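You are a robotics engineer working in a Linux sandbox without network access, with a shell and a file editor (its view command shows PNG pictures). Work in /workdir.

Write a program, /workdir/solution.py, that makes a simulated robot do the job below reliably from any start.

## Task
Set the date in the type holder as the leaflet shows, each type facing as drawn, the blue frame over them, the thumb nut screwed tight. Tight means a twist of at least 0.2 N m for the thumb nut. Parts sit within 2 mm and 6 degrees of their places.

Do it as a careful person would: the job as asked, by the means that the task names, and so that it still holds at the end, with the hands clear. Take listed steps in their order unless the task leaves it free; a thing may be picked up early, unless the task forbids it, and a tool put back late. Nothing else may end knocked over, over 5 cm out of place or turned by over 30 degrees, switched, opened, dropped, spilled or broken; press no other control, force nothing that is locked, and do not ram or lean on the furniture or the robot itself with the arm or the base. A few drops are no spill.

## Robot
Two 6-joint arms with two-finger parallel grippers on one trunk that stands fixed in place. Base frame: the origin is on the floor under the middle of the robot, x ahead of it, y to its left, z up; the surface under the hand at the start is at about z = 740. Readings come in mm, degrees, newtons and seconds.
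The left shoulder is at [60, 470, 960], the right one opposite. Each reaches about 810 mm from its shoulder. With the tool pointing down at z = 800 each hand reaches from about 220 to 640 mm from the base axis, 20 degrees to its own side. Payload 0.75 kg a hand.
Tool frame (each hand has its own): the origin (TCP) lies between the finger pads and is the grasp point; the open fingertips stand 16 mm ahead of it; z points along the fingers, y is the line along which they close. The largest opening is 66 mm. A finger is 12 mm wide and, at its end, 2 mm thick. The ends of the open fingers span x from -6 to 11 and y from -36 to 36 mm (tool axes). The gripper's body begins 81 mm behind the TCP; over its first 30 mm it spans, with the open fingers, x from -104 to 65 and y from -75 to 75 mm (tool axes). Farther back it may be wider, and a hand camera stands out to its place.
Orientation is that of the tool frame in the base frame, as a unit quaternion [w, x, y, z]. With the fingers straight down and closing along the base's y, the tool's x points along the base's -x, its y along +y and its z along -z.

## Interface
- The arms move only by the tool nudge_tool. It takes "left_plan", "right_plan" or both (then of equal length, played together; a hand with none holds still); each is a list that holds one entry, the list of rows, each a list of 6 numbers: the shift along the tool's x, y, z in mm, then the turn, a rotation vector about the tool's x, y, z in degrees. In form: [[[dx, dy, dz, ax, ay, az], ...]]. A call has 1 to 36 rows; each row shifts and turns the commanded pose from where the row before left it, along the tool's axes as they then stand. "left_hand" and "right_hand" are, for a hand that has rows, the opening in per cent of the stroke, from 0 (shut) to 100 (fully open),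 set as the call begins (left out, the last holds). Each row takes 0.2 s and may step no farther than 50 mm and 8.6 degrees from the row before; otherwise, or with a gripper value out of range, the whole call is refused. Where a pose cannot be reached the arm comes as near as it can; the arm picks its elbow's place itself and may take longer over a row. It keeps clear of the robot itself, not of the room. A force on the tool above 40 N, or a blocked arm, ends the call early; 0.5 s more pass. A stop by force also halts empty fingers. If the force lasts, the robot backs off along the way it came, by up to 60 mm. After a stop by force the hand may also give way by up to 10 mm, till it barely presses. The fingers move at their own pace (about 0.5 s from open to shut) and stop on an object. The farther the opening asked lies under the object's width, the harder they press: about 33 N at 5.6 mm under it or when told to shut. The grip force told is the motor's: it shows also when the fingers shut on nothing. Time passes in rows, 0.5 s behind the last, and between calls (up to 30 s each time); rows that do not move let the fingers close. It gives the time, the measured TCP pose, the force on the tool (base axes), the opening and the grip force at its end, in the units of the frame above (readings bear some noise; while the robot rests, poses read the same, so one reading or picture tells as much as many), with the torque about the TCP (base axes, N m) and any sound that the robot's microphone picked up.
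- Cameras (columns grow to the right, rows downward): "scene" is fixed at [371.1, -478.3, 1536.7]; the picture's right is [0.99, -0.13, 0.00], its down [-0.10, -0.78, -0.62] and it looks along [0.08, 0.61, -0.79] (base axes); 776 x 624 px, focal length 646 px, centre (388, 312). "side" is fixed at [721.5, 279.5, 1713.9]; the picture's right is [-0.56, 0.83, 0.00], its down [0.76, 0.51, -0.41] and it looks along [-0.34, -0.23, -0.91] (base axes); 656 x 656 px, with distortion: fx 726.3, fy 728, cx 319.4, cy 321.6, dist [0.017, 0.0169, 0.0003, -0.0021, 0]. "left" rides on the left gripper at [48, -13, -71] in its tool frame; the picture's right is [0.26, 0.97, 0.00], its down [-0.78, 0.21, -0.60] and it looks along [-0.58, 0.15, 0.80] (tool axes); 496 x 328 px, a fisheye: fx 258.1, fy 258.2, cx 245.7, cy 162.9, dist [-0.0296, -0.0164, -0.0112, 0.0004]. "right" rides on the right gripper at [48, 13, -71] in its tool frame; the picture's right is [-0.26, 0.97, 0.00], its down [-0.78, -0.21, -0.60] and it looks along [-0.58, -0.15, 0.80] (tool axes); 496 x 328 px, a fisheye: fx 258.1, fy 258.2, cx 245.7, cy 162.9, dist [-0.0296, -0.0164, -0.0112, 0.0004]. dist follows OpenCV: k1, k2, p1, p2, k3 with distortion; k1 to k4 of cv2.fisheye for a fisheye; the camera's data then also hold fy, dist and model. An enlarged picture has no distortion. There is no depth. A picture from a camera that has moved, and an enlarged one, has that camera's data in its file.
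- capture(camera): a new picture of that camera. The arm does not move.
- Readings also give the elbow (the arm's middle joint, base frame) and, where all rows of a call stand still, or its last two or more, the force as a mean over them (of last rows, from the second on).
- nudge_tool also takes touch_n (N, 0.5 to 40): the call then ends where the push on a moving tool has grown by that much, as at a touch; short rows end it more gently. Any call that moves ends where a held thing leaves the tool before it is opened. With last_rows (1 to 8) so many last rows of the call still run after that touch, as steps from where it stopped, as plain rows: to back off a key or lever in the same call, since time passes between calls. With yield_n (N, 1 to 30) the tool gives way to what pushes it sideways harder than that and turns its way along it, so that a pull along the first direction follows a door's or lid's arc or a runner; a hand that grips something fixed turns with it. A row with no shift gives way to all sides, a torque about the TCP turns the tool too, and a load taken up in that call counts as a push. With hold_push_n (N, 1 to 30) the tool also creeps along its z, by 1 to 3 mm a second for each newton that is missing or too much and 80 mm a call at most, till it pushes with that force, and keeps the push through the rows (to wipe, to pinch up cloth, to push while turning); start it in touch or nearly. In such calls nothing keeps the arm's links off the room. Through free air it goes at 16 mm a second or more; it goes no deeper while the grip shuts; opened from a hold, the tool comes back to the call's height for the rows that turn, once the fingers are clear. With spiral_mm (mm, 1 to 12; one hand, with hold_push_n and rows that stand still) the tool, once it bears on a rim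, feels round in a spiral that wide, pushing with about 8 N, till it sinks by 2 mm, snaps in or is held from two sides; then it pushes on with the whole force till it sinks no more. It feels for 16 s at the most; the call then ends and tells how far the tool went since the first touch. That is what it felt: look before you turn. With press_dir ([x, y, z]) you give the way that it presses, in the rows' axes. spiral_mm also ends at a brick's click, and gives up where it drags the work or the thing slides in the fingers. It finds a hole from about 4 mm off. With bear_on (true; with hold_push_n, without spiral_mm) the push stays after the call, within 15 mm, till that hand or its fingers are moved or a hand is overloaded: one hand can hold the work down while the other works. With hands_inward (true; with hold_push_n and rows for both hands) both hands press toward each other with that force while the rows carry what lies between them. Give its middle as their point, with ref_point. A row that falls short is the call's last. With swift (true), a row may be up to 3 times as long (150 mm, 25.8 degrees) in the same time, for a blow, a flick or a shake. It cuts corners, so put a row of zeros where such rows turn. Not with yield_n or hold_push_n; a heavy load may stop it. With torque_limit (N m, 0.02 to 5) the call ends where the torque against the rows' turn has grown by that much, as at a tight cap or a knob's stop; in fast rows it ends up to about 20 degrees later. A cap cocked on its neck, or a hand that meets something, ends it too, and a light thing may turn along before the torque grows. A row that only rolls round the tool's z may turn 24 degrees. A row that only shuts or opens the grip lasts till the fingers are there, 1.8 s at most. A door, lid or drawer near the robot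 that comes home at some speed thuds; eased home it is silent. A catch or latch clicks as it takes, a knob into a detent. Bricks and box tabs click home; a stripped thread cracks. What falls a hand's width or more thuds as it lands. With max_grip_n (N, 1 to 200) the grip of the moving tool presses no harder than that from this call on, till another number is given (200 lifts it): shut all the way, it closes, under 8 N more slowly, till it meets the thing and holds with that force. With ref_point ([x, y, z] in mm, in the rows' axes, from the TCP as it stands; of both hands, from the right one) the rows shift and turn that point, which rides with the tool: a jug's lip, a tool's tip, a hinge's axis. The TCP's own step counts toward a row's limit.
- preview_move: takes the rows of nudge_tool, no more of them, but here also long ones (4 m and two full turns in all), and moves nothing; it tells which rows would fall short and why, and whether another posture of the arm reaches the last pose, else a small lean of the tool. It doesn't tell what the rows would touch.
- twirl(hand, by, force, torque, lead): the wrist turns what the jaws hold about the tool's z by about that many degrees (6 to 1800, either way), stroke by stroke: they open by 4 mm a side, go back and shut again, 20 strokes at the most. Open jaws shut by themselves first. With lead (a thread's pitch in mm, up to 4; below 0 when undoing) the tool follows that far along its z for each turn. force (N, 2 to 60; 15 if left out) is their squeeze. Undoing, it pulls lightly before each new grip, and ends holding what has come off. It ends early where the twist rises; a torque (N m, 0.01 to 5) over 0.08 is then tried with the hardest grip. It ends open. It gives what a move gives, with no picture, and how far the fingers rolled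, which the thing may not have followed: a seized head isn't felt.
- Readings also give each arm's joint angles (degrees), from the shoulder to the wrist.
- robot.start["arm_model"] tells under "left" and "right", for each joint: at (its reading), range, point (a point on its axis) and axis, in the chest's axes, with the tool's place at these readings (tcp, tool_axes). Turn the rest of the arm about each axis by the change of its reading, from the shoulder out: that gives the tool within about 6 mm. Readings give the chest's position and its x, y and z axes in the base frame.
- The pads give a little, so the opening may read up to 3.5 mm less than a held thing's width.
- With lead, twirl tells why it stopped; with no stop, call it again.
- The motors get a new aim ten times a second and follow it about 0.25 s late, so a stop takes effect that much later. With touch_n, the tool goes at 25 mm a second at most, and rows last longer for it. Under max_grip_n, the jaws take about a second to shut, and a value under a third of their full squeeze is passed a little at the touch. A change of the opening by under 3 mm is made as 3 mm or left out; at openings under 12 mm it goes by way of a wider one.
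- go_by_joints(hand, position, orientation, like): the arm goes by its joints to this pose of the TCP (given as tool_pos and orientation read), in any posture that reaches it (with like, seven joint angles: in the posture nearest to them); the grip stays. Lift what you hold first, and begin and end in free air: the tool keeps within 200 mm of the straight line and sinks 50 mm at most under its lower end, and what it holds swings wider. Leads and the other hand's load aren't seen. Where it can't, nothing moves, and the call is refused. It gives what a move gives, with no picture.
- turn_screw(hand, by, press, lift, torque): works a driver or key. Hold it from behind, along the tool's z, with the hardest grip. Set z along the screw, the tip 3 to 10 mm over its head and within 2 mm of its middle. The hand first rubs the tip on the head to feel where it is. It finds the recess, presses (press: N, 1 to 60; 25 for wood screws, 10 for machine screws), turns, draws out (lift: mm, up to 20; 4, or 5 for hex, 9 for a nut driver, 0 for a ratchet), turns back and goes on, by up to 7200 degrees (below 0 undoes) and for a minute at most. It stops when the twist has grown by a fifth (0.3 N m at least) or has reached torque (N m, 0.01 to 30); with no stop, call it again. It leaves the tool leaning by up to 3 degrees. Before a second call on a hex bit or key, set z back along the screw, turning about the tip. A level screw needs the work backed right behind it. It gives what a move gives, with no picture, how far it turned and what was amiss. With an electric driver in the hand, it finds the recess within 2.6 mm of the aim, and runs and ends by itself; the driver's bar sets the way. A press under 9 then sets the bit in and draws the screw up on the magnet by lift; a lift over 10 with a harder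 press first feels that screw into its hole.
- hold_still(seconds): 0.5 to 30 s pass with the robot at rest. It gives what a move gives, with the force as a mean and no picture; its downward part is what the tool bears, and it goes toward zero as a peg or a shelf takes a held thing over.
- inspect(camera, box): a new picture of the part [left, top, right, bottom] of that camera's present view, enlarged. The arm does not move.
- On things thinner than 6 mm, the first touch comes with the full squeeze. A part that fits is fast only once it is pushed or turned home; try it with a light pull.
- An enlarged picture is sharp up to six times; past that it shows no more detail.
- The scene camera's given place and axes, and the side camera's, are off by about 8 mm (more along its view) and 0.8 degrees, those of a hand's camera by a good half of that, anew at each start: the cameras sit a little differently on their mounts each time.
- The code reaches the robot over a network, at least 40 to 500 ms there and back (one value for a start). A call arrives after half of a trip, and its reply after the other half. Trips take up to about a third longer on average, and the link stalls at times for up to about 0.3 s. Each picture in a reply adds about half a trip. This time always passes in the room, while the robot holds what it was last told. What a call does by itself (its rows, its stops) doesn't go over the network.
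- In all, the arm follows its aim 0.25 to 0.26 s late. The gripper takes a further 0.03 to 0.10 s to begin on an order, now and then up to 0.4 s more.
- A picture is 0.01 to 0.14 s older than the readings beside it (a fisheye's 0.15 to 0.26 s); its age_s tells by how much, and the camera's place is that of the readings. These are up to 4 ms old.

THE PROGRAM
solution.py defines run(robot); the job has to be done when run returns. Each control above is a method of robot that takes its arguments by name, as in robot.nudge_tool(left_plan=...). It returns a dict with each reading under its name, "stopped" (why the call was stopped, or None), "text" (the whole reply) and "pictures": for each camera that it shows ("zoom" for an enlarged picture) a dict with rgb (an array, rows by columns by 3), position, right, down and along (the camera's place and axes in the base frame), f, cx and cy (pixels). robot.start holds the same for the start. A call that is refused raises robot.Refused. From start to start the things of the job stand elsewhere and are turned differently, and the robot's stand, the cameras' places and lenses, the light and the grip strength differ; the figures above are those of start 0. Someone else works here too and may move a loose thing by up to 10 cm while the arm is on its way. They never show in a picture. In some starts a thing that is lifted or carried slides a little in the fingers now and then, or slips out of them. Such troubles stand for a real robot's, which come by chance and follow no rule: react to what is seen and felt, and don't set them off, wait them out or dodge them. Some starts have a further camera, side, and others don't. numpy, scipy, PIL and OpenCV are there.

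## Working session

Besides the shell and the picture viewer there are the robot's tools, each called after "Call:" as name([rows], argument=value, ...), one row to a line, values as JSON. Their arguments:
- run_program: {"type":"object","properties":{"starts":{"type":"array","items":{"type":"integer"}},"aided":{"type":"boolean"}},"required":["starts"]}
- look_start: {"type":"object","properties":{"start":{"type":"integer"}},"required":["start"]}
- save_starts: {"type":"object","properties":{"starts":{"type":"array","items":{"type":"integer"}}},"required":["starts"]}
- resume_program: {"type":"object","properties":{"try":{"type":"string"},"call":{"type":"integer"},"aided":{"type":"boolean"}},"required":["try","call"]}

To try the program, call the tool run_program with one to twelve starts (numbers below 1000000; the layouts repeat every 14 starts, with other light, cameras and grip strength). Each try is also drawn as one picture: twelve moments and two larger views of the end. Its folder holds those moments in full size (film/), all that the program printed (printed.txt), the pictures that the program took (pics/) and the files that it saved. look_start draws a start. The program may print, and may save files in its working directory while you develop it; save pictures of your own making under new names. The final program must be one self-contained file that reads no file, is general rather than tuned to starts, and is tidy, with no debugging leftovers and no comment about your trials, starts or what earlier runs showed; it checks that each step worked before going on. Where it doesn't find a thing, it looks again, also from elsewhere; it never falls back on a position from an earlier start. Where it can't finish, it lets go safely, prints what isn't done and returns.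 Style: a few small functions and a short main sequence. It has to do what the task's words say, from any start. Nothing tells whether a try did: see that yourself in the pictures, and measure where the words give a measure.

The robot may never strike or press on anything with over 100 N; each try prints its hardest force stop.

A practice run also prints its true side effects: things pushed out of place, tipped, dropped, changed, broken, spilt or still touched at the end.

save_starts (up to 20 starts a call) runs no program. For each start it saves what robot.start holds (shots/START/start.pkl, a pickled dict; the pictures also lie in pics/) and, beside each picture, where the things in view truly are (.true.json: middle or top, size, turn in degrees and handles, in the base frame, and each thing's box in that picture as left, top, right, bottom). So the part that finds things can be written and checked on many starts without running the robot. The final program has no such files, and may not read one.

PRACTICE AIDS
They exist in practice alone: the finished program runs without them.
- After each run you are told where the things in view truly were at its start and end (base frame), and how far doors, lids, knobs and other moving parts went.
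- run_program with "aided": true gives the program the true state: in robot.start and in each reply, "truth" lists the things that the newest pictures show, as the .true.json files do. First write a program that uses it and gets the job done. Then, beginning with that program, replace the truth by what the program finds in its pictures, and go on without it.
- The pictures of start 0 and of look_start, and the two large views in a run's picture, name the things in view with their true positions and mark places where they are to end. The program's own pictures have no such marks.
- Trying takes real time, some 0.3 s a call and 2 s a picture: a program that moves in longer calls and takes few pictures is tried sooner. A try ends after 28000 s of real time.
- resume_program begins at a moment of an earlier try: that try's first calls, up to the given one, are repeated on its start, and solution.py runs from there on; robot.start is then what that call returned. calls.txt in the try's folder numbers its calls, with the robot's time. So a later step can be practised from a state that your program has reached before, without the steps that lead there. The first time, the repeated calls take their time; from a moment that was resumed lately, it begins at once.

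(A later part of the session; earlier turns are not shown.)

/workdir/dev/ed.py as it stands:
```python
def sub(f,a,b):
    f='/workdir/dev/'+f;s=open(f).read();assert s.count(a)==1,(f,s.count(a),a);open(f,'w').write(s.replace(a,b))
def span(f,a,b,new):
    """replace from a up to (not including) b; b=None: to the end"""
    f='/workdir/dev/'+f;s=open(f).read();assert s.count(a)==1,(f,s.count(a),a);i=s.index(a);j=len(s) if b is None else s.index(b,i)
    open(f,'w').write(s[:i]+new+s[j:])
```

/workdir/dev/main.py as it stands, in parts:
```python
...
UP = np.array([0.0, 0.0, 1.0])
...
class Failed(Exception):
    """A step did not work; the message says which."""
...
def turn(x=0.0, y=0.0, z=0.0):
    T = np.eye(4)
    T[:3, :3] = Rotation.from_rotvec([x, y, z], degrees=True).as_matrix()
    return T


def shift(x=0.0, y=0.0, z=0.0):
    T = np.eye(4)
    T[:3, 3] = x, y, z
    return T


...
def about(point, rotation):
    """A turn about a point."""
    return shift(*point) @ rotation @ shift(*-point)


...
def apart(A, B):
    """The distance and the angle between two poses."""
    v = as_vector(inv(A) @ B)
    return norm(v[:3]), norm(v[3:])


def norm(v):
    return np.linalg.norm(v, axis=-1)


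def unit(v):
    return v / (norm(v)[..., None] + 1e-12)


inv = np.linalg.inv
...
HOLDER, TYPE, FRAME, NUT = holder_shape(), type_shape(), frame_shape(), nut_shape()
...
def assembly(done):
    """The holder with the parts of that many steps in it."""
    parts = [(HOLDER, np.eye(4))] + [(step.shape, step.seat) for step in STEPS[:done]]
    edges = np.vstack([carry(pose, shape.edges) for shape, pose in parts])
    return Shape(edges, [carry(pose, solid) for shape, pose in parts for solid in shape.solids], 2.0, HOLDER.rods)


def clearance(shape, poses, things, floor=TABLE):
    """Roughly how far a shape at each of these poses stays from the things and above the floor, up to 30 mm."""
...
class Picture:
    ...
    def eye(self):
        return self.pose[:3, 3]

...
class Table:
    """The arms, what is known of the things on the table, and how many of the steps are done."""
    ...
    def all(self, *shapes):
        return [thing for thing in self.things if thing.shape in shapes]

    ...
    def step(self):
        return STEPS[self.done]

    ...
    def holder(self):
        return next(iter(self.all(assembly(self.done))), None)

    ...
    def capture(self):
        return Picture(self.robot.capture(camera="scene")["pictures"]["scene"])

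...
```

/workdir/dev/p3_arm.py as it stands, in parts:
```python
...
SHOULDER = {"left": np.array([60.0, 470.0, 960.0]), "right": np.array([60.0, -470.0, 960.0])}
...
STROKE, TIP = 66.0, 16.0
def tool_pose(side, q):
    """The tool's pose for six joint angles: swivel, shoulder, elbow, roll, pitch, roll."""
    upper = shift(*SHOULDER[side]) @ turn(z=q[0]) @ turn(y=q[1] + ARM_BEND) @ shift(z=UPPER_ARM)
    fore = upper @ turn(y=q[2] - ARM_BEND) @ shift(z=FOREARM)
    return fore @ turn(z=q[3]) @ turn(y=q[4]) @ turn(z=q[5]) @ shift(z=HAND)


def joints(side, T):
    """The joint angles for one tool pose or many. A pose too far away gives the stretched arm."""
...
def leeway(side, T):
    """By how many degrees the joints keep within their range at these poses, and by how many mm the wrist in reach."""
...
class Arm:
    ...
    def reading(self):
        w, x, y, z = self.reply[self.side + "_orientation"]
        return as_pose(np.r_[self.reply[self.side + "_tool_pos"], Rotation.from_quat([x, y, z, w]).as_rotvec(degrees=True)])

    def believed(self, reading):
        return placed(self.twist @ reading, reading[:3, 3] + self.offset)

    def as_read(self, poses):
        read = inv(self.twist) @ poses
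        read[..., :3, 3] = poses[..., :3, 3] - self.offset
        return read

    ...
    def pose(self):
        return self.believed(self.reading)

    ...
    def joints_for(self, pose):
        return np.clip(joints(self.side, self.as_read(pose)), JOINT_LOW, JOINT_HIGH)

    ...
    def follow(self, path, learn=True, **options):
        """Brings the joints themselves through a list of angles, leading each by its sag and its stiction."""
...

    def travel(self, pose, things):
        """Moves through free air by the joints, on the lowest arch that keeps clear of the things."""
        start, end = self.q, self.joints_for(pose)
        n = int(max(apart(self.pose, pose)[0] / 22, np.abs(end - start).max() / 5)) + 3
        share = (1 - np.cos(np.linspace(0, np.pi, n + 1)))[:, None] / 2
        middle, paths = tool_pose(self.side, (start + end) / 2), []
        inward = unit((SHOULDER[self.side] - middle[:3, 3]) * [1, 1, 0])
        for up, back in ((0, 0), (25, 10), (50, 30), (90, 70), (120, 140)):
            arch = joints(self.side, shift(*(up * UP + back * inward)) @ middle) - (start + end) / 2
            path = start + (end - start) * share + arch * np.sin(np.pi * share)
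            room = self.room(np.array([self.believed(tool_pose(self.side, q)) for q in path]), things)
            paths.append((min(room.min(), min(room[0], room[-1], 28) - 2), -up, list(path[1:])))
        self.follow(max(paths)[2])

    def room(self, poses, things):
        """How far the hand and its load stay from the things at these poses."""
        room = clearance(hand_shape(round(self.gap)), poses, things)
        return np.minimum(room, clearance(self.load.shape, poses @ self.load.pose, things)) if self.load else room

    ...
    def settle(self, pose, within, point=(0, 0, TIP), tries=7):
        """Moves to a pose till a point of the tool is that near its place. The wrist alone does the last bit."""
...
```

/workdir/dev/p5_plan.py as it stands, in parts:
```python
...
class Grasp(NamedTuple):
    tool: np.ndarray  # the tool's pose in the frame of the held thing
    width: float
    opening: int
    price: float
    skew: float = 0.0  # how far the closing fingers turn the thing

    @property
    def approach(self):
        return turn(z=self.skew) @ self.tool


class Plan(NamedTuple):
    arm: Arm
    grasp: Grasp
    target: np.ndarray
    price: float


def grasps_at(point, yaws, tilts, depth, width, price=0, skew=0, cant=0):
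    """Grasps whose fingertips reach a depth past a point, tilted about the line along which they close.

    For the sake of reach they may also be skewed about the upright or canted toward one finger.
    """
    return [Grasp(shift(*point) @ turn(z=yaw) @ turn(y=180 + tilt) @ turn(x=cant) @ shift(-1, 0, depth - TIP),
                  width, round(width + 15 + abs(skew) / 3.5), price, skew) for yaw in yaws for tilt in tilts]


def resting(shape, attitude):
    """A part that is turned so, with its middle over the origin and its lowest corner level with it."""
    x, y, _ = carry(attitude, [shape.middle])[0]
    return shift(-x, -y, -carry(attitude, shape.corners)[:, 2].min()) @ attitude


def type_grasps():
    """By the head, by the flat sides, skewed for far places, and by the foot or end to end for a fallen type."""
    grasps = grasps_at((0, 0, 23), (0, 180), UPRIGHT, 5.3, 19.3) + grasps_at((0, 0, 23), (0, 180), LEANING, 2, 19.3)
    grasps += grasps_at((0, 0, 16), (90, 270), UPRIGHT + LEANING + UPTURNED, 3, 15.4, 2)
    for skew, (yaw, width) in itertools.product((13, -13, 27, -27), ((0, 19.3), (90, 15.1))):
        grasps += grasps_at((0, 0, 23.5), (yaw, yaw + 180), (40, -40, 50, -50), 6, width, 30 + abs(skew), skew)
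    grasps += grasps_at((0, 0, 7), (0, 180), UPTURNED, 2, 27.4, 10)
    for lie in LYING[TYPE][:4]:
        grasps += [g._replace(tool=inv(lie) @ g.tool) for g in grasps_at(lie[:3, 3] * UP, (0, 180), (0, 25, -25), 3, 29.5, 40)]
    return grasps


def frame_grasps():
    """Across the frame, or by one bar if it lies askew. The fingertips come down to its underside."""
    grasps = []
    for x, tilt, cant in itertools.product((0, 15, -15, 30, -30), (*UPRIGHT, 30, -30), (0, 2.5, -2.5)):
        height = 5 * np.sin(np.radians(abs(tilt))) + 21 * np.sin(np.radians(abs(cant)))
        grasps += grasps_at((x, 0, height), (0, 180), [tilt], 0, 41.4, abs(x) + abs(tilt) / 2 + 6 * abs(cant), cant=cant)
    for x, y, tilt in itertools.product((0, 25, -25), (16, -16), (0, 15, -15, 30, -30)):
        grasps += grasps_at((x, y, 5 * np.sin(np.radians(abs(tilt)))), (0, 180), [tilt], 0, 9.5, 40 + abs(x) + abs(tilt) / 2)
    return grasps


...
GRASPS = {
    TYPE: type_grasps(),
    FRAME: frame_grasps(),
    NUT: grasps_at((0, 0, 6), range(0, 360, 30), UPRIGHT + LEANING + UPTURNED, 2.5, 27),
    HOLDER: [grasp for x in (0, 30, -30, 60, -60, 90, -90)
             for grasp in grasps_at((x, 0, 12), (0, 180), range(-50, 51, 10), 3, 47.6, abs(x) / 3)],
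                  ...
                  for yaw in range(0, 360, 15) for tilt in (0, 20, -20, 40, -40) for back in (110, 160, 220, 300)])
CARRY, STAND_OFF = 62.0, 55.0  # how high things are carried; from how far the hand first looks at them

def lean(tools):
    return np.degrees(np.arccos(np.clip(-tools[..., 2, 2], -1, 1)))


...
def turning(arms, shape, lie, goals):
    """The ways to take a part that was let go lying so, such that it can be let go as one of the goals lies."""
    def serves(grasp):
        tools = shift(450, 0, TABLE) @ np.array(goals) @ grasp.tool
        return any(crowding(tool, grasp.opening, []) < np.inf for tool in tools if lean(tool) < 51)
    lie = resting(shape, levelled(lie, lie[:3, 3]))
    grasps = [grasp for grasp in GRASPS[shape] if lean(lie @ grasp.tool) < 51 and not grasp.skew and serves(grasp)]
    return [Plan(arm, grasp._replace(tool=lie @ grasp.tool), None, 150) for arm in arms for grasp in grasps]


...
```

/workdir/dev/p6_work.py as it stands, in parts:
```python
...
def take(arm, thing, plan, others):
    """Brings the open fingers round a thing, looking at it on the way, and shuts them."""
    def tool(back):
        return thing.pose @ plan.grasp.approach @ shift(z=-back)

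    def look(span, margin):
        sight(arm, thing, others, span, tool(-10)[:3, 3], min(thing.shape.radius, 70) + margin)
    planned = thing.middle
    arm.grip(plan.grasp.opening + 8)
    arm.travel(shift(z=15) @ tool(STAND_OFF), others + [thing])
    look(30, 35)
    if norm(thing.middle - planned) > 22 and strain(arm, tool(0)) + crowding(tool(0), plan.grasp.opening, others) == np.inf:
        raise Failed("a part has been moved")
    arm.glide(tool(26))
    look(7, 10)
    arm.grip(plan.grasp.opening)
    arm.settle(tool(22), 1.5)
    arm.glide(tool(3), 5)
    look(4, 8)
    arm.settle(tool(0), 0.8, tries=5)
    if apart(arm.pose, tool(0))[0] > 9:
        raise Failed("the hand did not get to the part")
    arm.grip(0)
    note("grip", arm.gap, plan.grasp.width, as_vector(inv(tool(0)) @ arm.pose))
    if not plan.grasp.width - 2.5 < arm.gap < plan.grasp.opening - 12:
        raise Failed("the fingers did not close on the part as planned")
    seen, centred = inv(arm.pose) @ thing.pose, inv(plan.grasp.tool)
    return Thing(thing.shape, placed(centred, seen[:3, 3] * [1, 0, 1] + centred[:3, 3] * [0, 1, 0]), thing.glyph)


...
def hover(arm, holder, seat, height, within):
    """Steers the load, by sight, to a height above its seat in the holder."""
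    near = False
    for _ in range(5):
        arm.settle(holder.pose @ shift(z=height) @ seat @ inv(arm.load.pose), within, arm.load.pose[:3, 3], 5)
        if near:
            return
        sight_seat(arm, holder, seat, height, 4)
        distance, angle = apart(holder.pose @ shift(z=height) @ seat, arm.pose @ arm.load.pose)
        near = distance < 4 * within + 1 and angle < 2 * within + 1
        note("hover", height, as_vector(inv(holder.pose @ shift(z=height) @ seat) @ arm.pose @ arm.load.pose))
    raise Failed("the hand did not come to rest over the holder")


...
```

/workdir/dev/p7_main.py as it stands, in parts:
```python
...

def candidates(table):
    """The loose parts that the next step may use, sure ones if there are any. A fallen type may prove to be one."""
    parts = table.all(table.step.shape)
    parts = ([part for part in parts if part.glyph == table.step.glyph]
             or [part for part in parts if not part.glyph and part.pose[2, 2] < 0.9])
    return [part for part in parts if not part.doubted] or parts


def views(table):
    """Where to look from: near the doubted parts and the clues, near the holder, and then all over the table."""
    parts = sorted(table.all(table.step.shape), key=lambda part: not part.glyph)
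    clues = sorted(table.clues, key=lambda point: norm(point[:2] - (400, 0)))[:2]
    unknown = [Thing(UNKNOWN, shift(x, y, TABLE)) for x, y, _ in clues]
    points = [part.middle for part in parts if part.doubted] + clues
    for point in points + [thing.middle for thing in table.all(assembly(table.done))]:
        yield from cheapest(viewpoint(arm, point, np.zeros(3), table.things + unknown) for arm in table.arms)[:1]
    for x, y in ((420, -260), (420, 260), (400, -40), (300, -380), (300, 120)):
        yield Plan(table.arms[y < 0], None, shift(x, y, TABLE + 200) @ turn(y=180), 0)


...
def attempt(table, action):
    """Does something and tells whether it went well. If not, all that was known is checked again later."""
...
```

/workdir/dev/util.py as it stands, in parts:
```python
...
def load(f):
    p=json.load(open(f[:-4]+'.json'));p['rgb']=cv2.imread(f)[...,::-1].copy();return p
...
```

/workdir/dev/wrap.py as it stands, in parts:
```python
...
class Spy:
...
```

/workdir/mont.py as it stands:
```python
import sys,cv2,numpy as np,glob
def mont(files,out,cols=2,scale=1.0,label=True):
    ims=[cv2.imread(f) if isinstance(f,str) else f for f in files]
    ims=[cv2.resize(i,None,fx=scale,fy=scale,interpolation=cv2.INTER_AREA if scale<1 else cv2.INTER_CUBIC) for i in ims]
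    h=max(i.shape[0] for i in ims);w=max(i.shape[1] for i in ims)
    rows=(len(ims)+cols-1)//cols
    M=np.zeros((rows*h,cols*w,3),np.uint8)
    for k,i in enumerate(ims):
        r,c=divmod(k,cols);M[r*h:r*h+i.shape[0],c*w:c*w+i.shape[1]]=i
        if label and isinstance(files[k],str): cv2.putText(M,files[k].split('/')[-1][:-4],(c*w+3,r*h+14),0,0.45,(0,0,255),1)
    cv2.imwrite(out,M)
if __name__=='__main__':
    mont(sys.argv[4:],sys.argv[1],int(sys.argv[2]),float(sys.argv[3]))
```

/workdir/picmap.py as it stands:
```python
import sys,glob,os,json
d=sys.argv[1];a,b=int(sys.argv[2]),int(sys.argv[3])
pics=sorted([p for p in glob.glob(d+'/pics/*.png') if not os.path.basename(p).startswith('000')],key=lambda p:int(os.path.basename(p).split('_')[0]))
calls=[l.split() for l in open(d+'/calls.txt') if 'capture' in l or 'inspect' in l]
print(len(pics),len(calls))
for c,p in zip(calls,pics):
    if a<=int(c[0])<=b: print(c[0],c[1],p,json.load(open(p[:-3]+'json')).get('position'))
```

```bash
cd /workdir; grep -n -B14 -A3 "FAILED" runs/050_start152/log.txt | cut -c1-200; cat dev/flip_test.py; cat dev/ed.py
```

```text
61-[127] hover 14 [-11.8   0.1  -2.3   1.2  21.9  -0.1]
62-[136] load 41 right TYPE 0.95 gap 19.00 in tool [-15.4  -1.5  41.9]
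63-[136] SLID [-4.  -0.5  7.9  1.  -0.4  0.6]
64-[136] sight 42 right shape 0.64 gap 19.00 in tool [-65.9   2.4  97.9] moved [-2.2  2.2  3.1  0.  -0.1  0.9]
65-[136] hover 14 [ 5.2  8.2 42.2 -1.9  5.7 -1.2]
66-[147] load 43 right TYPE 0.93 gap 19.00 in tool [-15.6  -1.1  41.9]
67-[147] sight 44 right shape 0.66 gap 19.00 in tool [-74.3  -0.7 102.9] moved [ 0.6  0.2 -4.1  0.   0.  -0.2]
68-[147] hover 14 [10.2  7.1 50.2 -3.4  4.9  0.8]
69-[158] load 45 right TYPE 0.94 gap 19.00 in tool [-15.9  -1.1  41.9]
70-[158] sight 46 right shape 0.66 gap 19.00 in tool [-73.8   1.4 100.4] moved [ 0.9  1.3  4.  -0.  -0.   0.3]
71-[158] hover 14 [10.8  7.8 47.2 -2.7  5.4 -0.2]
72-[167] load 47 right TYPE 0.93 gap 19.00 in tool [-16.   -1.1  42. ]
73-[167] sight 48 right shape 0.67 gap 19.00 in tool [-76.2   3.   96.4] moved [-0.3 -0.6 -0.   0.   0.   0. ]
74-[167] hover 14 [13.1  8.6 44.7 -2.2  4.5 -0.1]
75:[167] FAILED the hand did not come to rest over the holder
76-[174] load 49 right TYPE 0.95 gap 19.00 in tool [-15.   -0.6  40.2]
77-[176] set down 7 -7.67
78-[177] set down 14 -12.46
import sys,os;sys.path.insert(0,"/workdir/dev")
from wrap import *
def run(robot):
    table=Table(Spy(robot));clear_hands(table);look_over(table)
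    nut=table.all(NUT)[0];others=table.besides(nut)
    EDGE=shift(z=13.5)@turn(x=90)@shift(z=-6);FLIP=shift(z=12)@turn(x=180)
    for lie in (EDGE,FLIP):
        gs=[g._replace(tool=lie@g.tool) for g in GRASPS[NUT] if lie is FLIP and lean(lie@g.tool)<31 or lean(FLIP@g.tool)<51 and lean(lie@g.tool)<51]
        onward=[Plan(a,g,None,0) for a in table.arms for g in gs]
        ways=[w for w in takes(table.arms,nut,others) if abs((lie@w.grasp.tool)[2,1])<.1]
        plan=staging_plan(nut,ways,onward,others,table.free_spots(),lie)
        print(plan.arm.side,round(plan.price),as_vector(plan.target),lean(nut.pose@plan.grasp.tool),lean(plan.target@plan.grasp.tool))
        fetch(plan.arm,nut,plan,others);set_down(plan.arm,plan.target,others);nut.pose=plan.target
        plan.arm.look(nut.middle,40)
        clear_hands(table)
    table.things=others;tries=collections.Counter()
    while any(attempt(table, clear_hands) for _ in range(4)) and table.done < len(STEPS) and tries[table.done] < 16:
        tries[table.done] += 1
        attempt(table, advance)
    print('done',table.done)
def sub(f,a,b):
    f='/workdir/dev/'+f;s=open(f).read();assert s.count(a)==1,(f,s.count(a),a);open(f,'w').write(s.replace(a,b))
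def span(f,a,b,new):
    """replace from a up to (not including) b; b=None: to the end"""
    f='/workdir/dev/'+f;s=open(f).read();assert s.count(a)==1,(f,s.count(a),a);i=s.index(a);j=len(s) if b is None else s.index(b,i)
    open(f,'w').write(s[:i]+new+s[j:])
```

```bash
cd /workdir; sed -n 44,62p runs/050_start152/log.txt | cut -c1-200; sed -n 76,90p runs/050_start152/log.txt | cut -c1-200; ls runs/050_start152/o03[0-9]* runs/050_start152/o04[0-3]*; awk '$1>=108 && $1<=140' runs/050_start152/follow.txt | cut -d' ' -f1-4,11-16,23-28
```

```text
[99] sight 29 right shape 0.95 gap 28.20 in tool [-38.8  -2.2  74. ] moved [ 0.2  1.1  1.4  0.  -0.   0. ]
[99] sight 30 right TYPE 0.98 gap 28.20 in tool [ 6.2 -2.2 62. ] moved [-0.1  0.1  0.5  0.5  1.2  0. ]
[99] DONE 1
[103] examine 31 shape 0.98 None [ 395.4    8.2  727.8   -1.6   -1.1 -156.5]
[103] MOVE 1 fit TYPE 7 [ 345.3 -272.5  754.5] right 21.24 0.00 19.30 [26.  0. 12.  0.  0.  0.]
[106] sight 32 right TYPE 0.94 gap 42.20 in tool [  1.9  -3.3 108.2] moved [ 2.4 -1.4 -4.   0.  -0.   0.2]
[108] sight 33 right TYPE 0.93 gap 42.20 in tool [ 4.9 -0.8 60.2] moved [ 0.8 -2.1  0.6  0.   0.  -0. ]
[113] sight 34 right TYPE 0.86 gap 34.30 in tool [ 2.1 -0.1 36.1] moved [ 0.2 -0.2  1.  -0.  -0.  -0.2]
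[116] grip 19.00 19.30 [ 0.2  0.8 -0.7 -0.3  0.1 -0. ]
[119] load 35 right TYPE 0.94 gap 19.00 in tool [ 0.8 -0.3 34.7]
[119] sight 36 right shape 0.98 gap 19.00 in tool [-26.9  -1.5  91.3] moved [ 1.4 -0.3 -0.6 -0.   0.  -0.1]
[122] load 37 right TYPE 0.92 gap 19.00 in tool [ 1.3  0.1 33.2]
[122] sight 38 right shape 0.93 gap 19.00 in tool [-26.5  -0.5  82. ] moved [-0.2 -0.6 -1.1 -0.   0.   0.2]
[122] hover 36 [ 1.2 -0.9  1.1 -0.1  0.4  0.1]
[127] load 39 right TYPE 0.85 gap 19.00 in tool [-11.3  -0.8  34.1]
[127] SLID [ -7.3  -0.6   2.    1.  -21.9   0.5]
[127] sight 40 right shape 0.91 gap 19.00 in tool [-26.   -0.6  57.5] moved [ 0.7 -0.3 -0.1  0.  -0.  -0.2]
[127] hover 14 [-11.8   0.1  -2.3   1.2  21.9  -0.1]
[136] load 41 right TYPE 0.95 gap 19.00 in tool [-15.4  -1.5  41.9]
[174] load 49 right TYPE 0.95 gap 19.00 in tool [-15.   -0.6  40.2]
[176] set down 7 -7.67
[177] set down 14 -12.46
[178] set down 21 -12.77
[184] examine 50 LEAFLET 1.00 None [817.6 -20.5 746.5   0.1  -1.1 -97.3]
[185] examine 51 shape 0.98 None [ 395.6    7.9  728.2   -1.5   -1.1 -156.6]
[186] examine 52 FRAME 0.91 None [626.6 175.4 754.    3.2   3.4  99.1]
[187] examine 53 BOARD 0.71 None [ 569.7 -311.7  736.9    0.1    5.9   91.1]
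[188] examine 54 TYPE 1.28 3 [ 596.2 -308.1  740.1   -0.    -1.9  -90. ]
[189] examine 55 TYPE 1.29 5 [ 537.4 -238.1  738.3   -0.3   -1.5  -89.9]
[190] examine 56 TYPE 1.26 1 [ 503.5 -146.9  727.7   -1.    -1.    -7.3]
[191] examine 57 TYPE 1.28 7 [ 385.9 -121.9  727.4   -0.3   -1.   -80.6]
[192] examine 58 TYPE 1.22 2 [ 627.8   18.3  729.1    0.2   -1.  -116.7]
[193] examine 59 TYPE 1.26 K [ 406.5 -226.   729.6    0.7   -1.7 -149.4]
[194] examine 60 NUT 0.91 None [494.3 204.1 731.7   0.   -0.3  20.3]
runs/050_start152/o030_sight.jpg
runs/050_start152/o031_examine.jpg
runs/050_start152/o032_sight.jpg
runs/050_start152/o033_sight.jpg
runs/050_start152/o034_sight.jpg
runs/050_start152/o035_load.jpg
runs/050_start152/o036_sight.jpg
runs/050_start152/o037_load.jpg
runs/050_start152/o038_sight.jpg
runs/050_start152/o039_load.jpg
runs/050_start152/o040_sight.jpg
runs/050_start152/o041_load.jpg
runs/050_start152/o042_sight.jpg
runs/050_start152/o043_load.jpg
110 0 1 1 38.116 19.383 120.543 1.653 40.925 -39.21 38.449 19.511 120.232 1.405 41.062 -38.719
111 0 1 1 38.116 19.383 120.543 1.653 40.925 -39.21 38.109 19.491 120.335 1.918 41.106 -39.538
112 0 1 4 38.117 22.338 120.844 1.772 37.67 -39.363 38.081 22.468 120.453 2.044 38.127 -39.64
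114 0 1 1 38.081 22.652 120.86 1.771 37.335 -39.184 38.075 22.653 120.695 2.082 37.464 -38.954
115 0 1 1 38.073 22.654 120.692 1.779 37.687 -39.196 38.148 22.647 120.707 1.885 37.685 -38.973
117 0 1 9 38.06 13.171 118.828 1.669 49.157 -38.915 38.049 13.054 119.231 1.682 48.866 -38.528
118 0 1 17 57.465 52.48 49.741 1.305 78.223 34.92 57.425 52.363 49.905 1.583 78.106 34.946
120 0 1 2 57.154 54.315 47.816 1.823 79.176 35.067 57.287 53.77 48.685 1.518 78.809 35.187
121 0 1 1 57.289 53.77 48.683 1.492 78.462 35.256 57.267 53.869 48.964 1.682 78.267 35.12
123 0 1 1 57.06 54.61 47.746 1.826 79.164 34.984 57.22 54.174 48.788 1.609 78.708 35.094
124 0 1 1 57.224 54.176 48.779 1.425 78.161 35.211 57.148 54.209 48.793 1.443 78.509 35.279
125 0 1 1 57.151 54.205 48.8 1.609 78.116 35.099 57.143 54.304 48.584 1.599 78.298 35.014
126 0 1 3 57.062 56.231 48.888 1.846 76.403 34.895 57.107 56.217 49.168 1.866 76.044 34.733
128 0 1 6 52.863 70.0 12.0 14.583 111.409 33.689 52.674 68.247 15.581 14.147 109.15 33.6
130 0 1 8 52.863 70.0 12.0 14.583 111.409 33.689 52.669 68.248 14.639 14.316 109.987 33.146
132 0 1 8 52.863 70.0 12.0 14.583 111.409 33.689 52.682 69.46 11.968 14.078 111.257 33.907
133 0 1 9 52.863 70.0 12.0 14.583 111.409 33.689 52.715 68.465 17.241 14.008 108.631 32.572
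135 0 1 7 52.863 70.0 12.0 14.583 111.409 33.689 52.716 68.221 16.326 14.294 108.904 33.08
138 0 1 6 52.858 70.0 12.0 15.448 112.341 32.841 52.715 67.01 20.003 14.701 108.241 31.516
140 0 1 6 52.858 70.0 12.0 15.448 112.341 32.841 52.741 68.635 14.506 15.153 111.085 32.527
```

```bash
cd /workdir/dev; cat > e1.py <<'E'
from ed import *
span('p3_arm.py','    def travel(self, pose, things):','    def room(self','''    def travel(self, pose, things):
        """Moves through free air by the joints, on the lowest arch that keeps clear of the things. A load is kept low."""
        start, end = self.q, self.joints_for(pose)
        n = int(max(apart(self.pose, pose)[0] / 22, np.abs(end - start).max() / 5)) + 3
        share = (1 - np.cos(np.linspace(0, np.pi, n + 1)))[:, None] / 2
        middle, paths, berth = tool_pose(self.side, (start + end) / 2), [], 14 if self.load else 28
        if self.load:
            middle[2, 3] = (self.reading[2, 3] + self.as_read(pose)[2, 3]) / 2
        inward = unit((SHOULDER[self.side] - middle[:3, 3]) * [1, 1, 0])
        for up, back in ((0, 0), (12, 0), (25, 10), (50, 30), (90, 70), (120, 140)):
            arch = joints(self.side, shift(*(up * UP + back * inward)) @ middle) - (start + end) / 2
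            path = start + (end - start) * share + arch * np.sin(np.pi * share)
            room = self.room(np.array([self.believed(tool_pose(self.side, q)) for q in path]), things)
            paths.append((min(room.min(), min(room[0], room[-1], berth) - 2) - up / 50, list(path[1:])))
        self.follow(max(paths, key=lambda path: path[0])[1])

''')
sub('p5_plan.py','CARRY, STAND_OFF = 62.0, 55.0','CARRY, STAND_OFF = 56.0, 55.0')
span('p5_plan.py','    skew: float = 0.0','class Plan','''    skew: np.ndarray = np.eye(4)  # how the closing fingers turn the thing

    @property
    def approach(self):
        return self.skew @ self.tool


''')
span('p5_plan.py','def grasps_at(','def resting','''def grasps_at(point, yaws, tilts, depth, width, price=0, skew=(0, 0, 0), cant=0):
    """Grasps whose fingertips reach a depth past a point, tilted about the line along which they close.

    For the sake of reach they may also be canted toward one finger, or come askew and turn the thing as they close.
    """
    opening, skew = round(width + 15 + norm(skew) / 3.5), about(np.array(point), turn(*skew))
    return [Grasp(shift(*point) @ turn(z=yaw) @ turn(y=180 + tilt) @ turn(x=cant) @ shift(-1, 0, depth - TIP),
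                  width, opening, price, skew) for yaw in yaws for tilt in tilts]


''')
sub('p5_plan.py','30 + abs(skew), skew)','30 + abs(skew), (0, 0, skew))')
sub('p5_plan.py','''    for x, y, tilt in itertools.product((0, 25, -25), (16, -16), (0, 15, -15, 30, -30)):
        grasps += grasps_at((x, y, 5 * np.sin(np.radians(abs(tilt)))), (0, 180), [tilt], 0, 9.5, 40 + abs(x) + abs(tilt) / 2)
''','''    for x, y, tilt, skew in itertools.product((0, 25, -25), (16, -16), (0, 15, -15, 30, -30), (0, 18, -18, 36, -36)):
        height, price = 5 * np.sin(np.radians(abs(tilt))), 40 + abs(x) + abs(tilt) / 2 + abs(skew)
        grasps += grasps_at((x, y, height), (0, 180), [tilt], 0, 9.5, price, (skew, 0, 0))
''')
sub('p5_plan.py','''    grasps = [grasp for grasp in GRASPS[shape] if lean(lie @ grasp.tool) < 51 and not grasp.skew and serves(grasp)]''',
'''    grasps = [grasp for grasp in GRASPS[shape] if lean(lie @ grasp.tool) < 51 and grasp.skew[0, 0] == 1 and serves(grasp)]''')
sub('p6_work.py','''    arm.settle(tool(0), 0.8, tries=5)
    if apart(arm.pose, tool(0))[0] > 9:
''','''    for within in (0.8, 1.6):
        arm.settle(tool(0), within, tries=5)
    if apart(arm.pose, tool(0))[0] > 7 or thing.shape is FRAME and arm.pose[2, 3] > tool(0)[2, 3] + 2.8:
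''')
sub('p6_work.py','seen, centred = inv(arm.pose) @ thing.pose, inv(plan.grasp.tool)','seen, centred = inv(arm.pose) @ thing.pose @ plan.grasp.skew, inv(plan.grasp.tool)')
sub('p6_work.py','''        arm.settle(holder.pose @ shift(z=height) @ seat @ inv(arm.load.pose), within, arm.load.pose[:3, 3], 5)
''','''        tool = holder.pose @ shift(z=height) @ seat @ inv(arm.load.pose)
        if leeway(arm.side, arm.as_read(tool)) < -3:
            raise Failed("the seat is out of reach with the part as it lies in the fingers")
        arm.settle(tool, within, arm.load.pose[:3, 3], 5)
''')
span('p7_main.py','def candidates(table):','def views','''def candidates(table):
    """The loose parts that the next step may use, sure ones if there are any. A fallen type may prove to be one.

    One that has fallen onto the holder comes first, as it may be in the way of another.
    """
    glyph, parts = table.step.glyph, table.all(table.step.shape)
    parts = [part for part in parts if part.glyph == glyph or not part.glyph and part.pose[2, 2] < 0.9]
    parts = ([part for part in parts if clearance(part.shape, part.pose[None], table.all(assembly(table.done)), 0)[0] < 2]
             or [part for part in parts if part.glyph == glyph] or parts)
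    return [part for part in parts if not part.doubted] or parts


''')
E
./py e1.py; grep -n "skew" p*.py | cut -c1-150; python3 build.py; ./py t9.py
cat >> wrap.py <<'E'

def resume_run(robot,done,upto=7,limit=16):
    robot=Spy(robot);st=dict(robot.start);st['pictures']={k:robot.capture(camera=k)['pictures'][k] for k in SHOULDER};robot.start=st
    table,tries=Table(robot),collections.Counter();table.done=done;table.wary=True
    while any(attempt(table, clear_hands) for _ in range(4)) and table.done < upto and tries[table.done] < limit:
        tries[table.done] += 1
        attempt(table, advance)
    print('done',table.done)
E
cd ..; python3 picmap.py runs/049_start146 0 900 | grep scene | cut -d' ' -f1,2 | tr '\n' ';'
```

```text
p4_survey.py:215:        unread, askew = thing.shape is TYPE and not thing.glyph, np.abs(thing.pose[2, :3]).max() < 0.999
p4_survey.py:217:        thing.doubted = (unread or askew or sought and self.wary) and norm(thing.middle - view.eye) > NEAR
p5_plan.py:8:    skew: np.ndarray = np.eye(4)  # how the closing fingers turn the thing
p5_plan.py:12:        return self.skew @ self.tool
p5_plan.py:22:def grasps_at(point, yaws, tilts, depth, width, price=0, skew=(0, 0, 0), cant=0):
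p5_plan.py:25:    For the sake of reach they may also be canted toward one finger, or come askew and turn the thing as they close.
p5_plan.py:27:    opening, skew = round(width + 15 + norm(skew) / 3.5), about(np.array(point), turn(*skew))
p5_plan.py:29:                  width, opening, price, skew) for yaw in yaws for tilt in tilts]
p5_plan.py:39:    """By the head, by the flat sides, skewed for far places, and by the foot or end to end for a fallen type."""
p5_plan.py:42:    for skew, (yaw, width) in itertools.product((13, -13, 27, -27), ((0, 19.3), (90, 15.1))):
p5_plan.py:43:        grasps += grasps_at((0, 0, 23.5), (yaw, yaw + 180), (40, -40, 50, -50), 6, width, 30 + abs(skew), (0, 0, skew))
p5_plan.py:51:    """Across the frame, or by one bar if it lies askew. The fingertips come down to its underside."""
p5_plan.py:56:    for x, y, tilt, skew in itertools.product((0, 25, -25), (16, -16), (0, 15, -15, 30, -30), (0, 18, -18, 36, -36)):
p5_plan.py:57:        height, price = 5 * np.sin(np.radians(abs(tilt))), 40 + abs(x) + abs(tilt) / 2 + abs(skew)
p5_plan.py:58:        grasps += grasps_at((x, y, height), (0, 180), [tilt], 0, 9.5, price, (skew, 0, 0))
p5_plan.py:188:    grasps = [grasp for grasp in GRASPS[shape] if lean(lie @ grasp.tool) < 51 and grasp.skew[0, 0] == 1 and serves(grasp)]
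p6_work.py:88:    seen, centred = inv(arm.pose) @ thing.pose @ plan.grasp.skew, inv(plan.grasp.tool)
1 set_down TYPE right [177.  56. 117.  15. 420.  21.] [28.1 30. ]
147
[[ 56.   37.2  51.7  13.  290.1   6. ]
 [ 56.   53.2  54.4  15.  327.9  11. ]
 [ 56.1  56.   56.   15.7 360.6  23. ]
 [ 56.7  56.   56.1  27.1 416.1  34. ]
 [ 75.8  56.1  66.3  30.  450.   45.8]
 [176.6  56.7 117.2  30.  540.   62. ]]
9 15.2;26 36.7;31 54.3;32 54.9;41 75.2;57 97.0;86 149.4;102 171.7;111 196.1;131 236.4;147 260.4;154 277.8;180 321.8;239 394.1;249 413.8;266 435.6;307 492.4;318 517.8;334 540.7;341 557.6;361 599.8;378 622.7;420 688.6;431 714.0;447 736.0;487 800.9;498 825.7;514 848.0;572 931.8;583 956.8;599 979.1;657 1064.1;668 1088.0;684 1109.6;749 1208.4;757 1221.4;765 1238.0;782 1261.9;795 1293.3;823 1342.6;830 1357.8;866 1409.9;876 1433.2;892 1454.7;
```

```bash
cd /workdir; cat > solution.py <<'E'
import sys;sys.path.insert(0,'/workdir/dev')
from wrap import *
def run(robot):
    resume_run(robot,0,1,6)
E
```

```text
(no output)
```

Call:
resume_program(try="049_start146", call=130)

```text
start 146: the program ran to its end; ended at 771 s after 267 calls; force stops 0; side effects: none; picture: runs/054_start146/film.png
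truly, at the start (base frame, mm): type holder middle [418.0, 153.0, 761.0], turned -178.0 degrees; figure one type middle [438.0, 33.0, 755.0], turned -66.0 degrees; letter kay type middle [297.0, -36.0, 755.0], turned -87.0 degrees; figure two type middle [616.0, -165.0, 755.0], turned -132.0 degrees; figure seven type middle [336.0, -131.0, 755.0], turned -86.0 degrees; figure two type middle [553.0, 19.0, 755.0], turned 106.0 degrees; blue clamp frame middle [440.0, 383.0, 758.0], turned -96.0 degrees; thumb nut middle [512.0, 88.0, 746.0], turned 104.0 degrees; figure five type middle [476.0, -126.0, 763.0], turned -90.0 degrees; frame rest middle [440.0, 383.0, 748.0], turned -96.0 degrees; blue dosing cup middle [515.0, 570.0, 758.0], turned -90.0 degrees; type board middle [505.0, -195.0, 744.0], turned -90.0 degrees; figure three type middle [534.0, -195.0, 763.0], turned -90.0 degrees; steel hopper middle [625.0, 550.0, 786.0], turned -90.0 degrees; blue dosing cup middle [440.0, 615.0, 758.0], turned -90.0 degrees; blue dosing cup middle [440.0, 690.0, 758.0], turned -90.0 degrees
truly, at the end (base frame, mm): type holder middle [450.0, 206.0, 761.0], turned -169.0 degrees; figure one type middle [438.0, 33.0, 755.0], turned -66.0 degrees; letter kay type middle [297.0, -36.0, 755.0], turned -87.0 degrees; figure two type middle [376.0, -12.0, 755.0], turned 178.0 degrees; figure seven type middle [336.0, -131.0, 755.0], turned -86.0 degrees; figure two type middle [377.0, 185.0, 769.0], turned 165.0 degrees; blue clamp frame middle [440.0, 383.0, 758.0], turned -96.0 degrees; thumb nut middle [512.0, 88.0, 746.0], turned 104.0 degrees; frame rest middle [440.0, 383.0, 748.0], turned -96.0 degrees
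done 0
```

Call:
resume_program(try="049_start146", call=430)

```text
start 146: the program ran to its end; ended at 828 s after 68 calls; force stops 0; side effects: date type is still touched; picture: runs/055_start146/film.png
truly, at the start (base frame, mm): type holder middle [418.0, 153.0, 761.0], turned -178.0 degrees; figure one type middle [438.0, 33.0, 755.0], turned -66.0 degrees; letter kay type middle [297.0, -36.0, 755.0], turned -87.0 degrees; figure two type middle [616.0, -165.0, 755.0], turned -132.0 degrees; figure seven type middle [336.0, -131.0, 755.0], turned -86.0 degrees; figure two type middle [553.0, 19.0, 755.0], turned 106.0 degrees; blue clamp frame middle [440.0, 383.0, 758.0], turned -96.0 degrees; thumb nut middle [512.0, 88.0, 746.0], turned 104.0 degrees; figure five type middle [476.0, -126.0, 763.0], turned -90.0 degrees; frame rest middle [440.0, 383.0, 748.0], turned -96.0 degrees; blue dosing cup middle [515.0, 570.0, 758.0], turned -90.0 degrees; type board middle [505.0, -195.0, 744.0], turned -90.0 degrees; figure three type middle [534.0, -195.0, 763.0], turned -90.0 degrees; steel hopper middle [625.0, 550.0, 786.0], turned -90.0 degrees; blue dosing cup middle [440.0, 615.0, 758.0], turned -90.0 degrees; blue dosing cup middle [440.0, 690.0, 758.0], turned -90.0 degrees
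truly, at the end (base frame, mm): type holder middle [418.0, 152.0, 761.0], turned -178.0 degrees; figure one type middle [438.0, 33.0, 755.0], turned -66.0 degrees; letter kay type middle [297.0, -36.0, 755.0], turned -87.0 degrees; figure two type middle [341.0, 149.0, 767.0], turned -177.0 degrees; figure seven type middle [336.0, -131.0, 755.0], turned -86.0 degrees; figure two type middle [86.0, 291.0, 841.0], turned 129.0 degrees; blue clamp frame middle [440.0, 383.0, 758.0], turned -96.0 degrees; thumb nut middle [512.0, 88.0, 746.0], turned 104.0 degrees; frame rest middle [440.0, 383.0, 748.0], turned -96.0 degrees
done 1
```

```bash
cd /workdir; grep -v "examine\|hover\|press\| sight\| load " runs/055_start146/log.txt | cut -c1-200; echo; grep -v "examine\|hover\|press\| sight\| load " runs/054_start146/log.txt | cut -c1-200; awk '$1>=418 && $1<=432' runs/049_start146/calls.txt | tr '\n' ';'
```

```text
[4] calibrate left 1.00
[8] calibrate right 1.00
[24] BEARING left 0.98 24.47 0.00 112.18 [-2.8 10.   2.3] [-1.4  2.   1.6]
[29] BEARING right 0.92 62.84 40.00 163.17 [12.4 18.   8.4] [-5.7  0.7 -3.3]
[33] LOOK left [307.2 307.4 864.5 -46.6 173.9   0. ]
[36] MOVE 0 fit TYPE 2 [326.4 320.3 754.5] left 28.34 0.00 19.30 [44.5  0.  12.   0.   0.   0. ]
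[48] grip 19.20 19.30 [-0.5 -0.3  0.4 -0.  -0.1 -0. ]
[51] SLID [-0.9  0.1  4.   0.9  2.4  0.1]
[66] DONE 1

[4] calibrate left 1.00
[8] calibrate right 1.00
[26] BEARING left 0.98 24.45 0.00 112.18 [-2.4 10.2  2.4] [-1.6  1.9  1.4]
[31] BEARING right 0.93 62.86 40.00 163.17 [13.6 17.9  9.1] [-5.8  1.  -3.2]
[36] LOOK right [ 610.6 -170.7  865.3 -131.9 -101.2  -23.3]
[45] LOOK left [326.5 137.1 862.4 -46.6 173.9   0. ]
[48] MOVE 0 drag shape None [416.  161.9 760.5] left 9.89 0.00 47.60 [413.5 190.2 740.   -0.    0.  158.9]
[60] grip 47.70 47.60 [ 0.4  0.1  0.6 -0.1  0.2  0.2]
[66] dragged (12.18 1.01)
[78] BEARING left 0.96 24.22 0.00 112.18 [-2.9 10.2  1.7] [-1.5  1.6  1.5]
[84] BEARING right 0.99 71.63 40.00 163.17 [8.9 4.4 1.3] [-0.1  0.5 -3.4]
[89] LOOK left [355.5 211.5 867.7  46.6 173.9  -0. ]
[92] MOVE 0 drag shape None [446.6 194.3 760.5] left 12.22 0.00 47.60 [ 429.8  141.4  740.     0.    -0.  -168.4]
[103] grip 48.10 47.60 [-0.4 -0.3  1.  -0.4 -0.3 -0.2]
[108] dragged (3.79 0.56)
[121] BEARING left 0.95 25.96 0.00 112.18 [-2.2 10.4  1.9] [-1.8  1.8  1.4]
[127] BEARING right 0.99 56.99 40.00 163.17 [9.7 2.  4.9] [ 0.4 -0.3 -4. ]
[132] LOOK left [372.7 114.4 866.5 -46.6 173.9   0. ]
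[137] MOVE 0 set_down TYPE 2 [ 634.5 -153.5  754.5] right 128.56 30.00 19.30 [370.   0. 740.   0.   0. -80.]
[152] grip 19.20 19.30 [-0.1 -0.1  0.6  0.   0.2  0.2]
[158] set down 7 8.28
[168] LOOK left [338.3   1.3 864.5 -46.6 173.9   0. ]
[172] MOVE 0 drag shape None [461.5 149.  760.5] left 7.42 0.00 47.60 [ 414.5  203.4  740.     0.    -0.  -170.1]
[184] grip 48.10 47.60 [ 0.6 -0.2  0.8 -0.   0.1 -0.2]
[189] dragged (4.56 0.55)
[202] BEARING left 0.96 25.07 0.00 112.18 [-1.4 10.4  1.3] [-1.2  0.6  1.8]
[207] BEARING right 0.88 66.87 40.00 163.17 [ 5.2  2.  -3.6] [-1.5  1.1 -2.5]
[211] LOOK left [357.9 196.  870.2  23.5 178.5  -0. ]
[215] MOVE 0 set_down TYPE 2 [356.8  11.4 754.5] left 153.16 0.00 19.30 [330.  80. 740.   0.   0. -80.]
[227] grip 19.20 19.30 [ 0.  -0.6  1.3 -0.2 -0.1 -0.2]
[232] set down 7 -0.17
[241] LOOK left [310.6  73.4 864.5 -46.6 173.9   0. ]
[245] MOVE 0 set_down TYPE 2 [332.8  85.  754.5] left 155.06 0.00 19.30 [370.   0. 740.   0.   0. 180.]
[257] grip 19.20 19.30 [-0.1 -0.3  1.   0.3 -0.3  0.3]
[262] set down 7 -1.18
418 687.3 s nudge_tool;419 688.5 s nudge_tool;420 688.6 s capture;421 693.5 s nudge_tool;422 693.6 s inspect;423 695.5 s nudge_tool;424 698.1 s nudge_tool;425 699.0 s nudge_tool;426 701.2 s nudge_tool;427 703.0 s nudge_tool;428 704.6 s nudge_tool;429 712.5 s nudge_tool;430 713.9 s nudge_tool;431 714.0 s capture;432 714.9 s inspect;
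```

View /workdir/runs/055_start146/film.png

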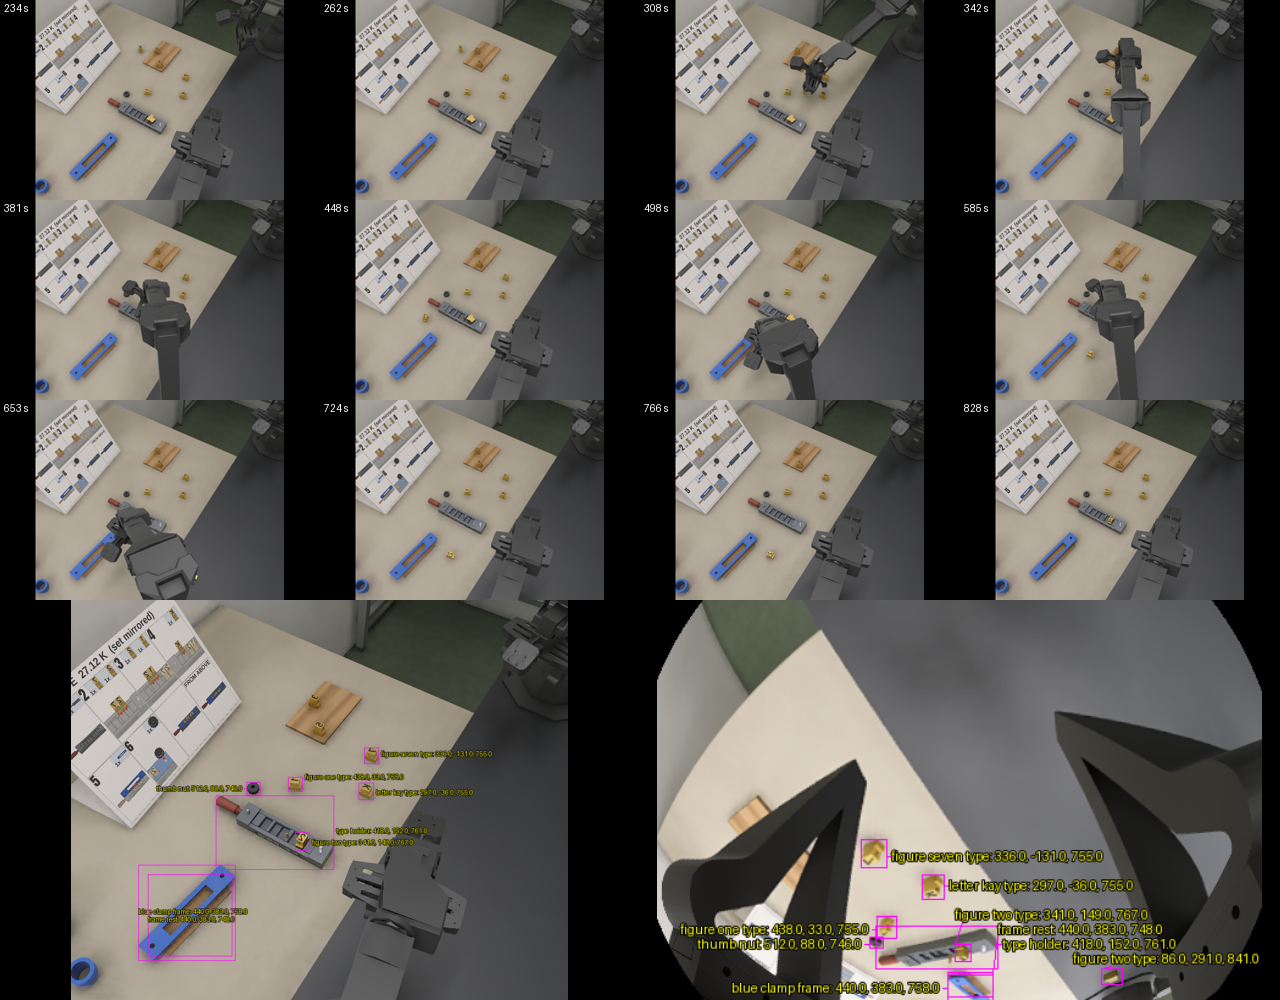

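```bash
cd /workdir; grep -n "examine.*TYPE\|LOOK\|MOVE" runs/054_start146/log.txt | sed -n 1,48p | cut -c1-150
```

```text
7:[15] examine 5 TYPE 0.89 None [ 359.8  144.3  751.9 -121.6   15.5  119.2]
8:[16] examine 6 TYPE 1.27 1 [439.9  39.1 733.5   0.   -0.5 -65.7]
9:[17] examine 7 TYPE 1.29 K [298.3 -30.3 733.8   0.3  -0.6 -86.3]
10:[18] examine 8 TYPE 1.28 7 [ 337.7 -125.   733.9    0.2   -0.8  -85.8]
11:[19] examine 9 TYPE 1.29 5 [ 480.9 -123.6  737.1   -0.    -0.2  -89.5]
12:[20] examine 10 TYPE 1.29 3 [ 542.7 -197.2  732.2   -0.5   -0.3  -90.9]
13:[21] examine 11 TYPE 1.21 2 [ 618.6 -158.7  734.5    0.8   -0.4 -132.3]
20:[36] LOOK right [ 610.6 -170.7  865.3 -131.9 -101.2  -23.3]
21:[38] examine 16 TYPE 1.25 2 [ 635.  -154.3  747.8    2.    -4.2 -133.4]
22:[39] examine 17 TYPE 1.28 5 [ 493.4 -113.5  750.8   -0.7   -5.3  -90.4]
23:[40] examine 18 TYPE 1.28 1 [459.1  44.6 735.   -1.5  -3.6 -66.5]
24:[41] examine 19 TYPE 1.28 K [316.9 -22.9 732.9  -1.   -4.1 -87.4]
25:[45] LOOK left [326.5 137.1 862.4 -46.6 173.9   0. ]
26:[47] examine 20 TYPE 0.72 None [ 354.4  152.3  769.7 -122.1   16.7  118.1]
27:[48] MOVE 0 drag shape None [416.  161.9 760.5] left 9.89 0.00 47.60 [413.5 190.2 740.   -0.    0.  158.9]
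34:[74] examine 25 TYPE 0.91 None [ 385.8  195.6  762.1 -111.8   26.9  112. ]
35:[75] examine 26 TYPE 1.28 2 [ 620.4 -160.8  731.7    1.4    0.1 -132.6]
38:[81] examine 28 TYPE 1.27 2 [ 621.4 -161.9  730.3    1.5    0.  -132.6]
41:[87] examine 30 TYPE 1.27 2 [ 620.1 -160.3  732.3    1.4    0.1 -132.7]
42:[89] LOOK left [355.5 211.5 867.7  46.6 173.9  -0. ]
43:[91] examine 31 TYPE 0.86 None [ 383.6  197.3  769.  -112.    27.6  112.8]
44:[92] MOVE 0 drag shape None [446.6 194.3 760.5] left 12.22 0.00 47.60 [ 429.8  141.4  740.     0.    -0.  -168.4]
51:[116] examine 36 TYPE 0.89 None [ 404.6  126.   760.5 -124.5    5.7  124.4]
52:[117] examine 37 TYPE 1.28 2 [ 620.6 -160.9  731.5    1.4    0.1 -132.6]
56:[124] examine 40 TYPE 1.27 2 [ 620.3 -160.7  731.8    1.3    0.2 -132.6]
59:[130] examine 42 TYPE 1.28 2 [ 629.4 -171.7  718.9    2.3   -1.6 -132.4]
60:[132] LOOK left [372.7 114.4 866.5 -46.6 173.9   0. ]
61:[134] examine 43 TYPE 0.64 None [381.  132.1 747.3  -0.1  -0.7  -5. ]
62:[135] examine 44 TYPE 0.60 None None
63:[137] MOVE 0 set_down TYPE 2 [ 634.5 -153.5  754.5] right 128.56 30.00 19.30 [370.   0. 740.   0.   0. -80.]
70:[165] examine 49 TYPE 1.29 2 [359.6   8.6 734.    0.2  -0.5 -76.7]
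71:[166] examine 50 TYPE 0.89 None [ 405.   125.6  759.7 -125.2    5.8  124.1]
72:[168] LOOK left [338.3   1.3 864.5 -46.6 173.9   0. ]
73:[170] examine 51 TYPE 1.25 2 [357.4  11.6 738.7  -0.3  -0.9 -76.4]
74:[171] examine 52 TYPE 0.80 None [ 399.9  131.6  766.8 -125.1    6.1  124.9]
75:[172] MOVE 0 drag shape None [461.5 149.  760.5] left 7.42 0.00 47.60 [ 414.5  203.4  740.     0.    -0.  -170.1]
82:[197] examine 57 TYPE 0.92 None [393.8 189.3 759.8  -2.7 -89.8  -2.8]
89:[211] LOOK left [357.9 196.  870.2  23.5 178.5  -0. ]
90:[213] examine 62 TYPE 0.89 None [393.9 193.6 769.5  -1.8 -90.2  -2.1]
91:[215] MOVE 0 set_down TYPE 2 [356.8  11.4 754.5] left 153.16 0.00 19.30 [330.  80. 740.   0.   0. -80.]
98:[239] examine 67 TYPE 1.27 2 [333.   79.1 729.9   0.3  -0.4 -80.3]
99:[241] LOOK left [310.6  73.4 864.5 -46.6 173.9   0. ]
100:[243] examine 68 TYPE 1.29 2 [333.6  85.2 738.7   0.7  -1.4 -80. ]
101:[245] MOVE 0 set_down TYPE 2 [332.8  85.  754.5] left 155.06 0.00 19.30 [370.   0. 740.   0.   0. 180.]
```

```bash
cd /workdir; R=runs/054_start146; python3 mont.py v/a.png 4 0.7 $R/o005_* $R/o020_* $R/o025_* $R/o031_* $R/o043_* $R/o052_* $R/o057_* $R/o062_*
```

```text
(no output)
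```

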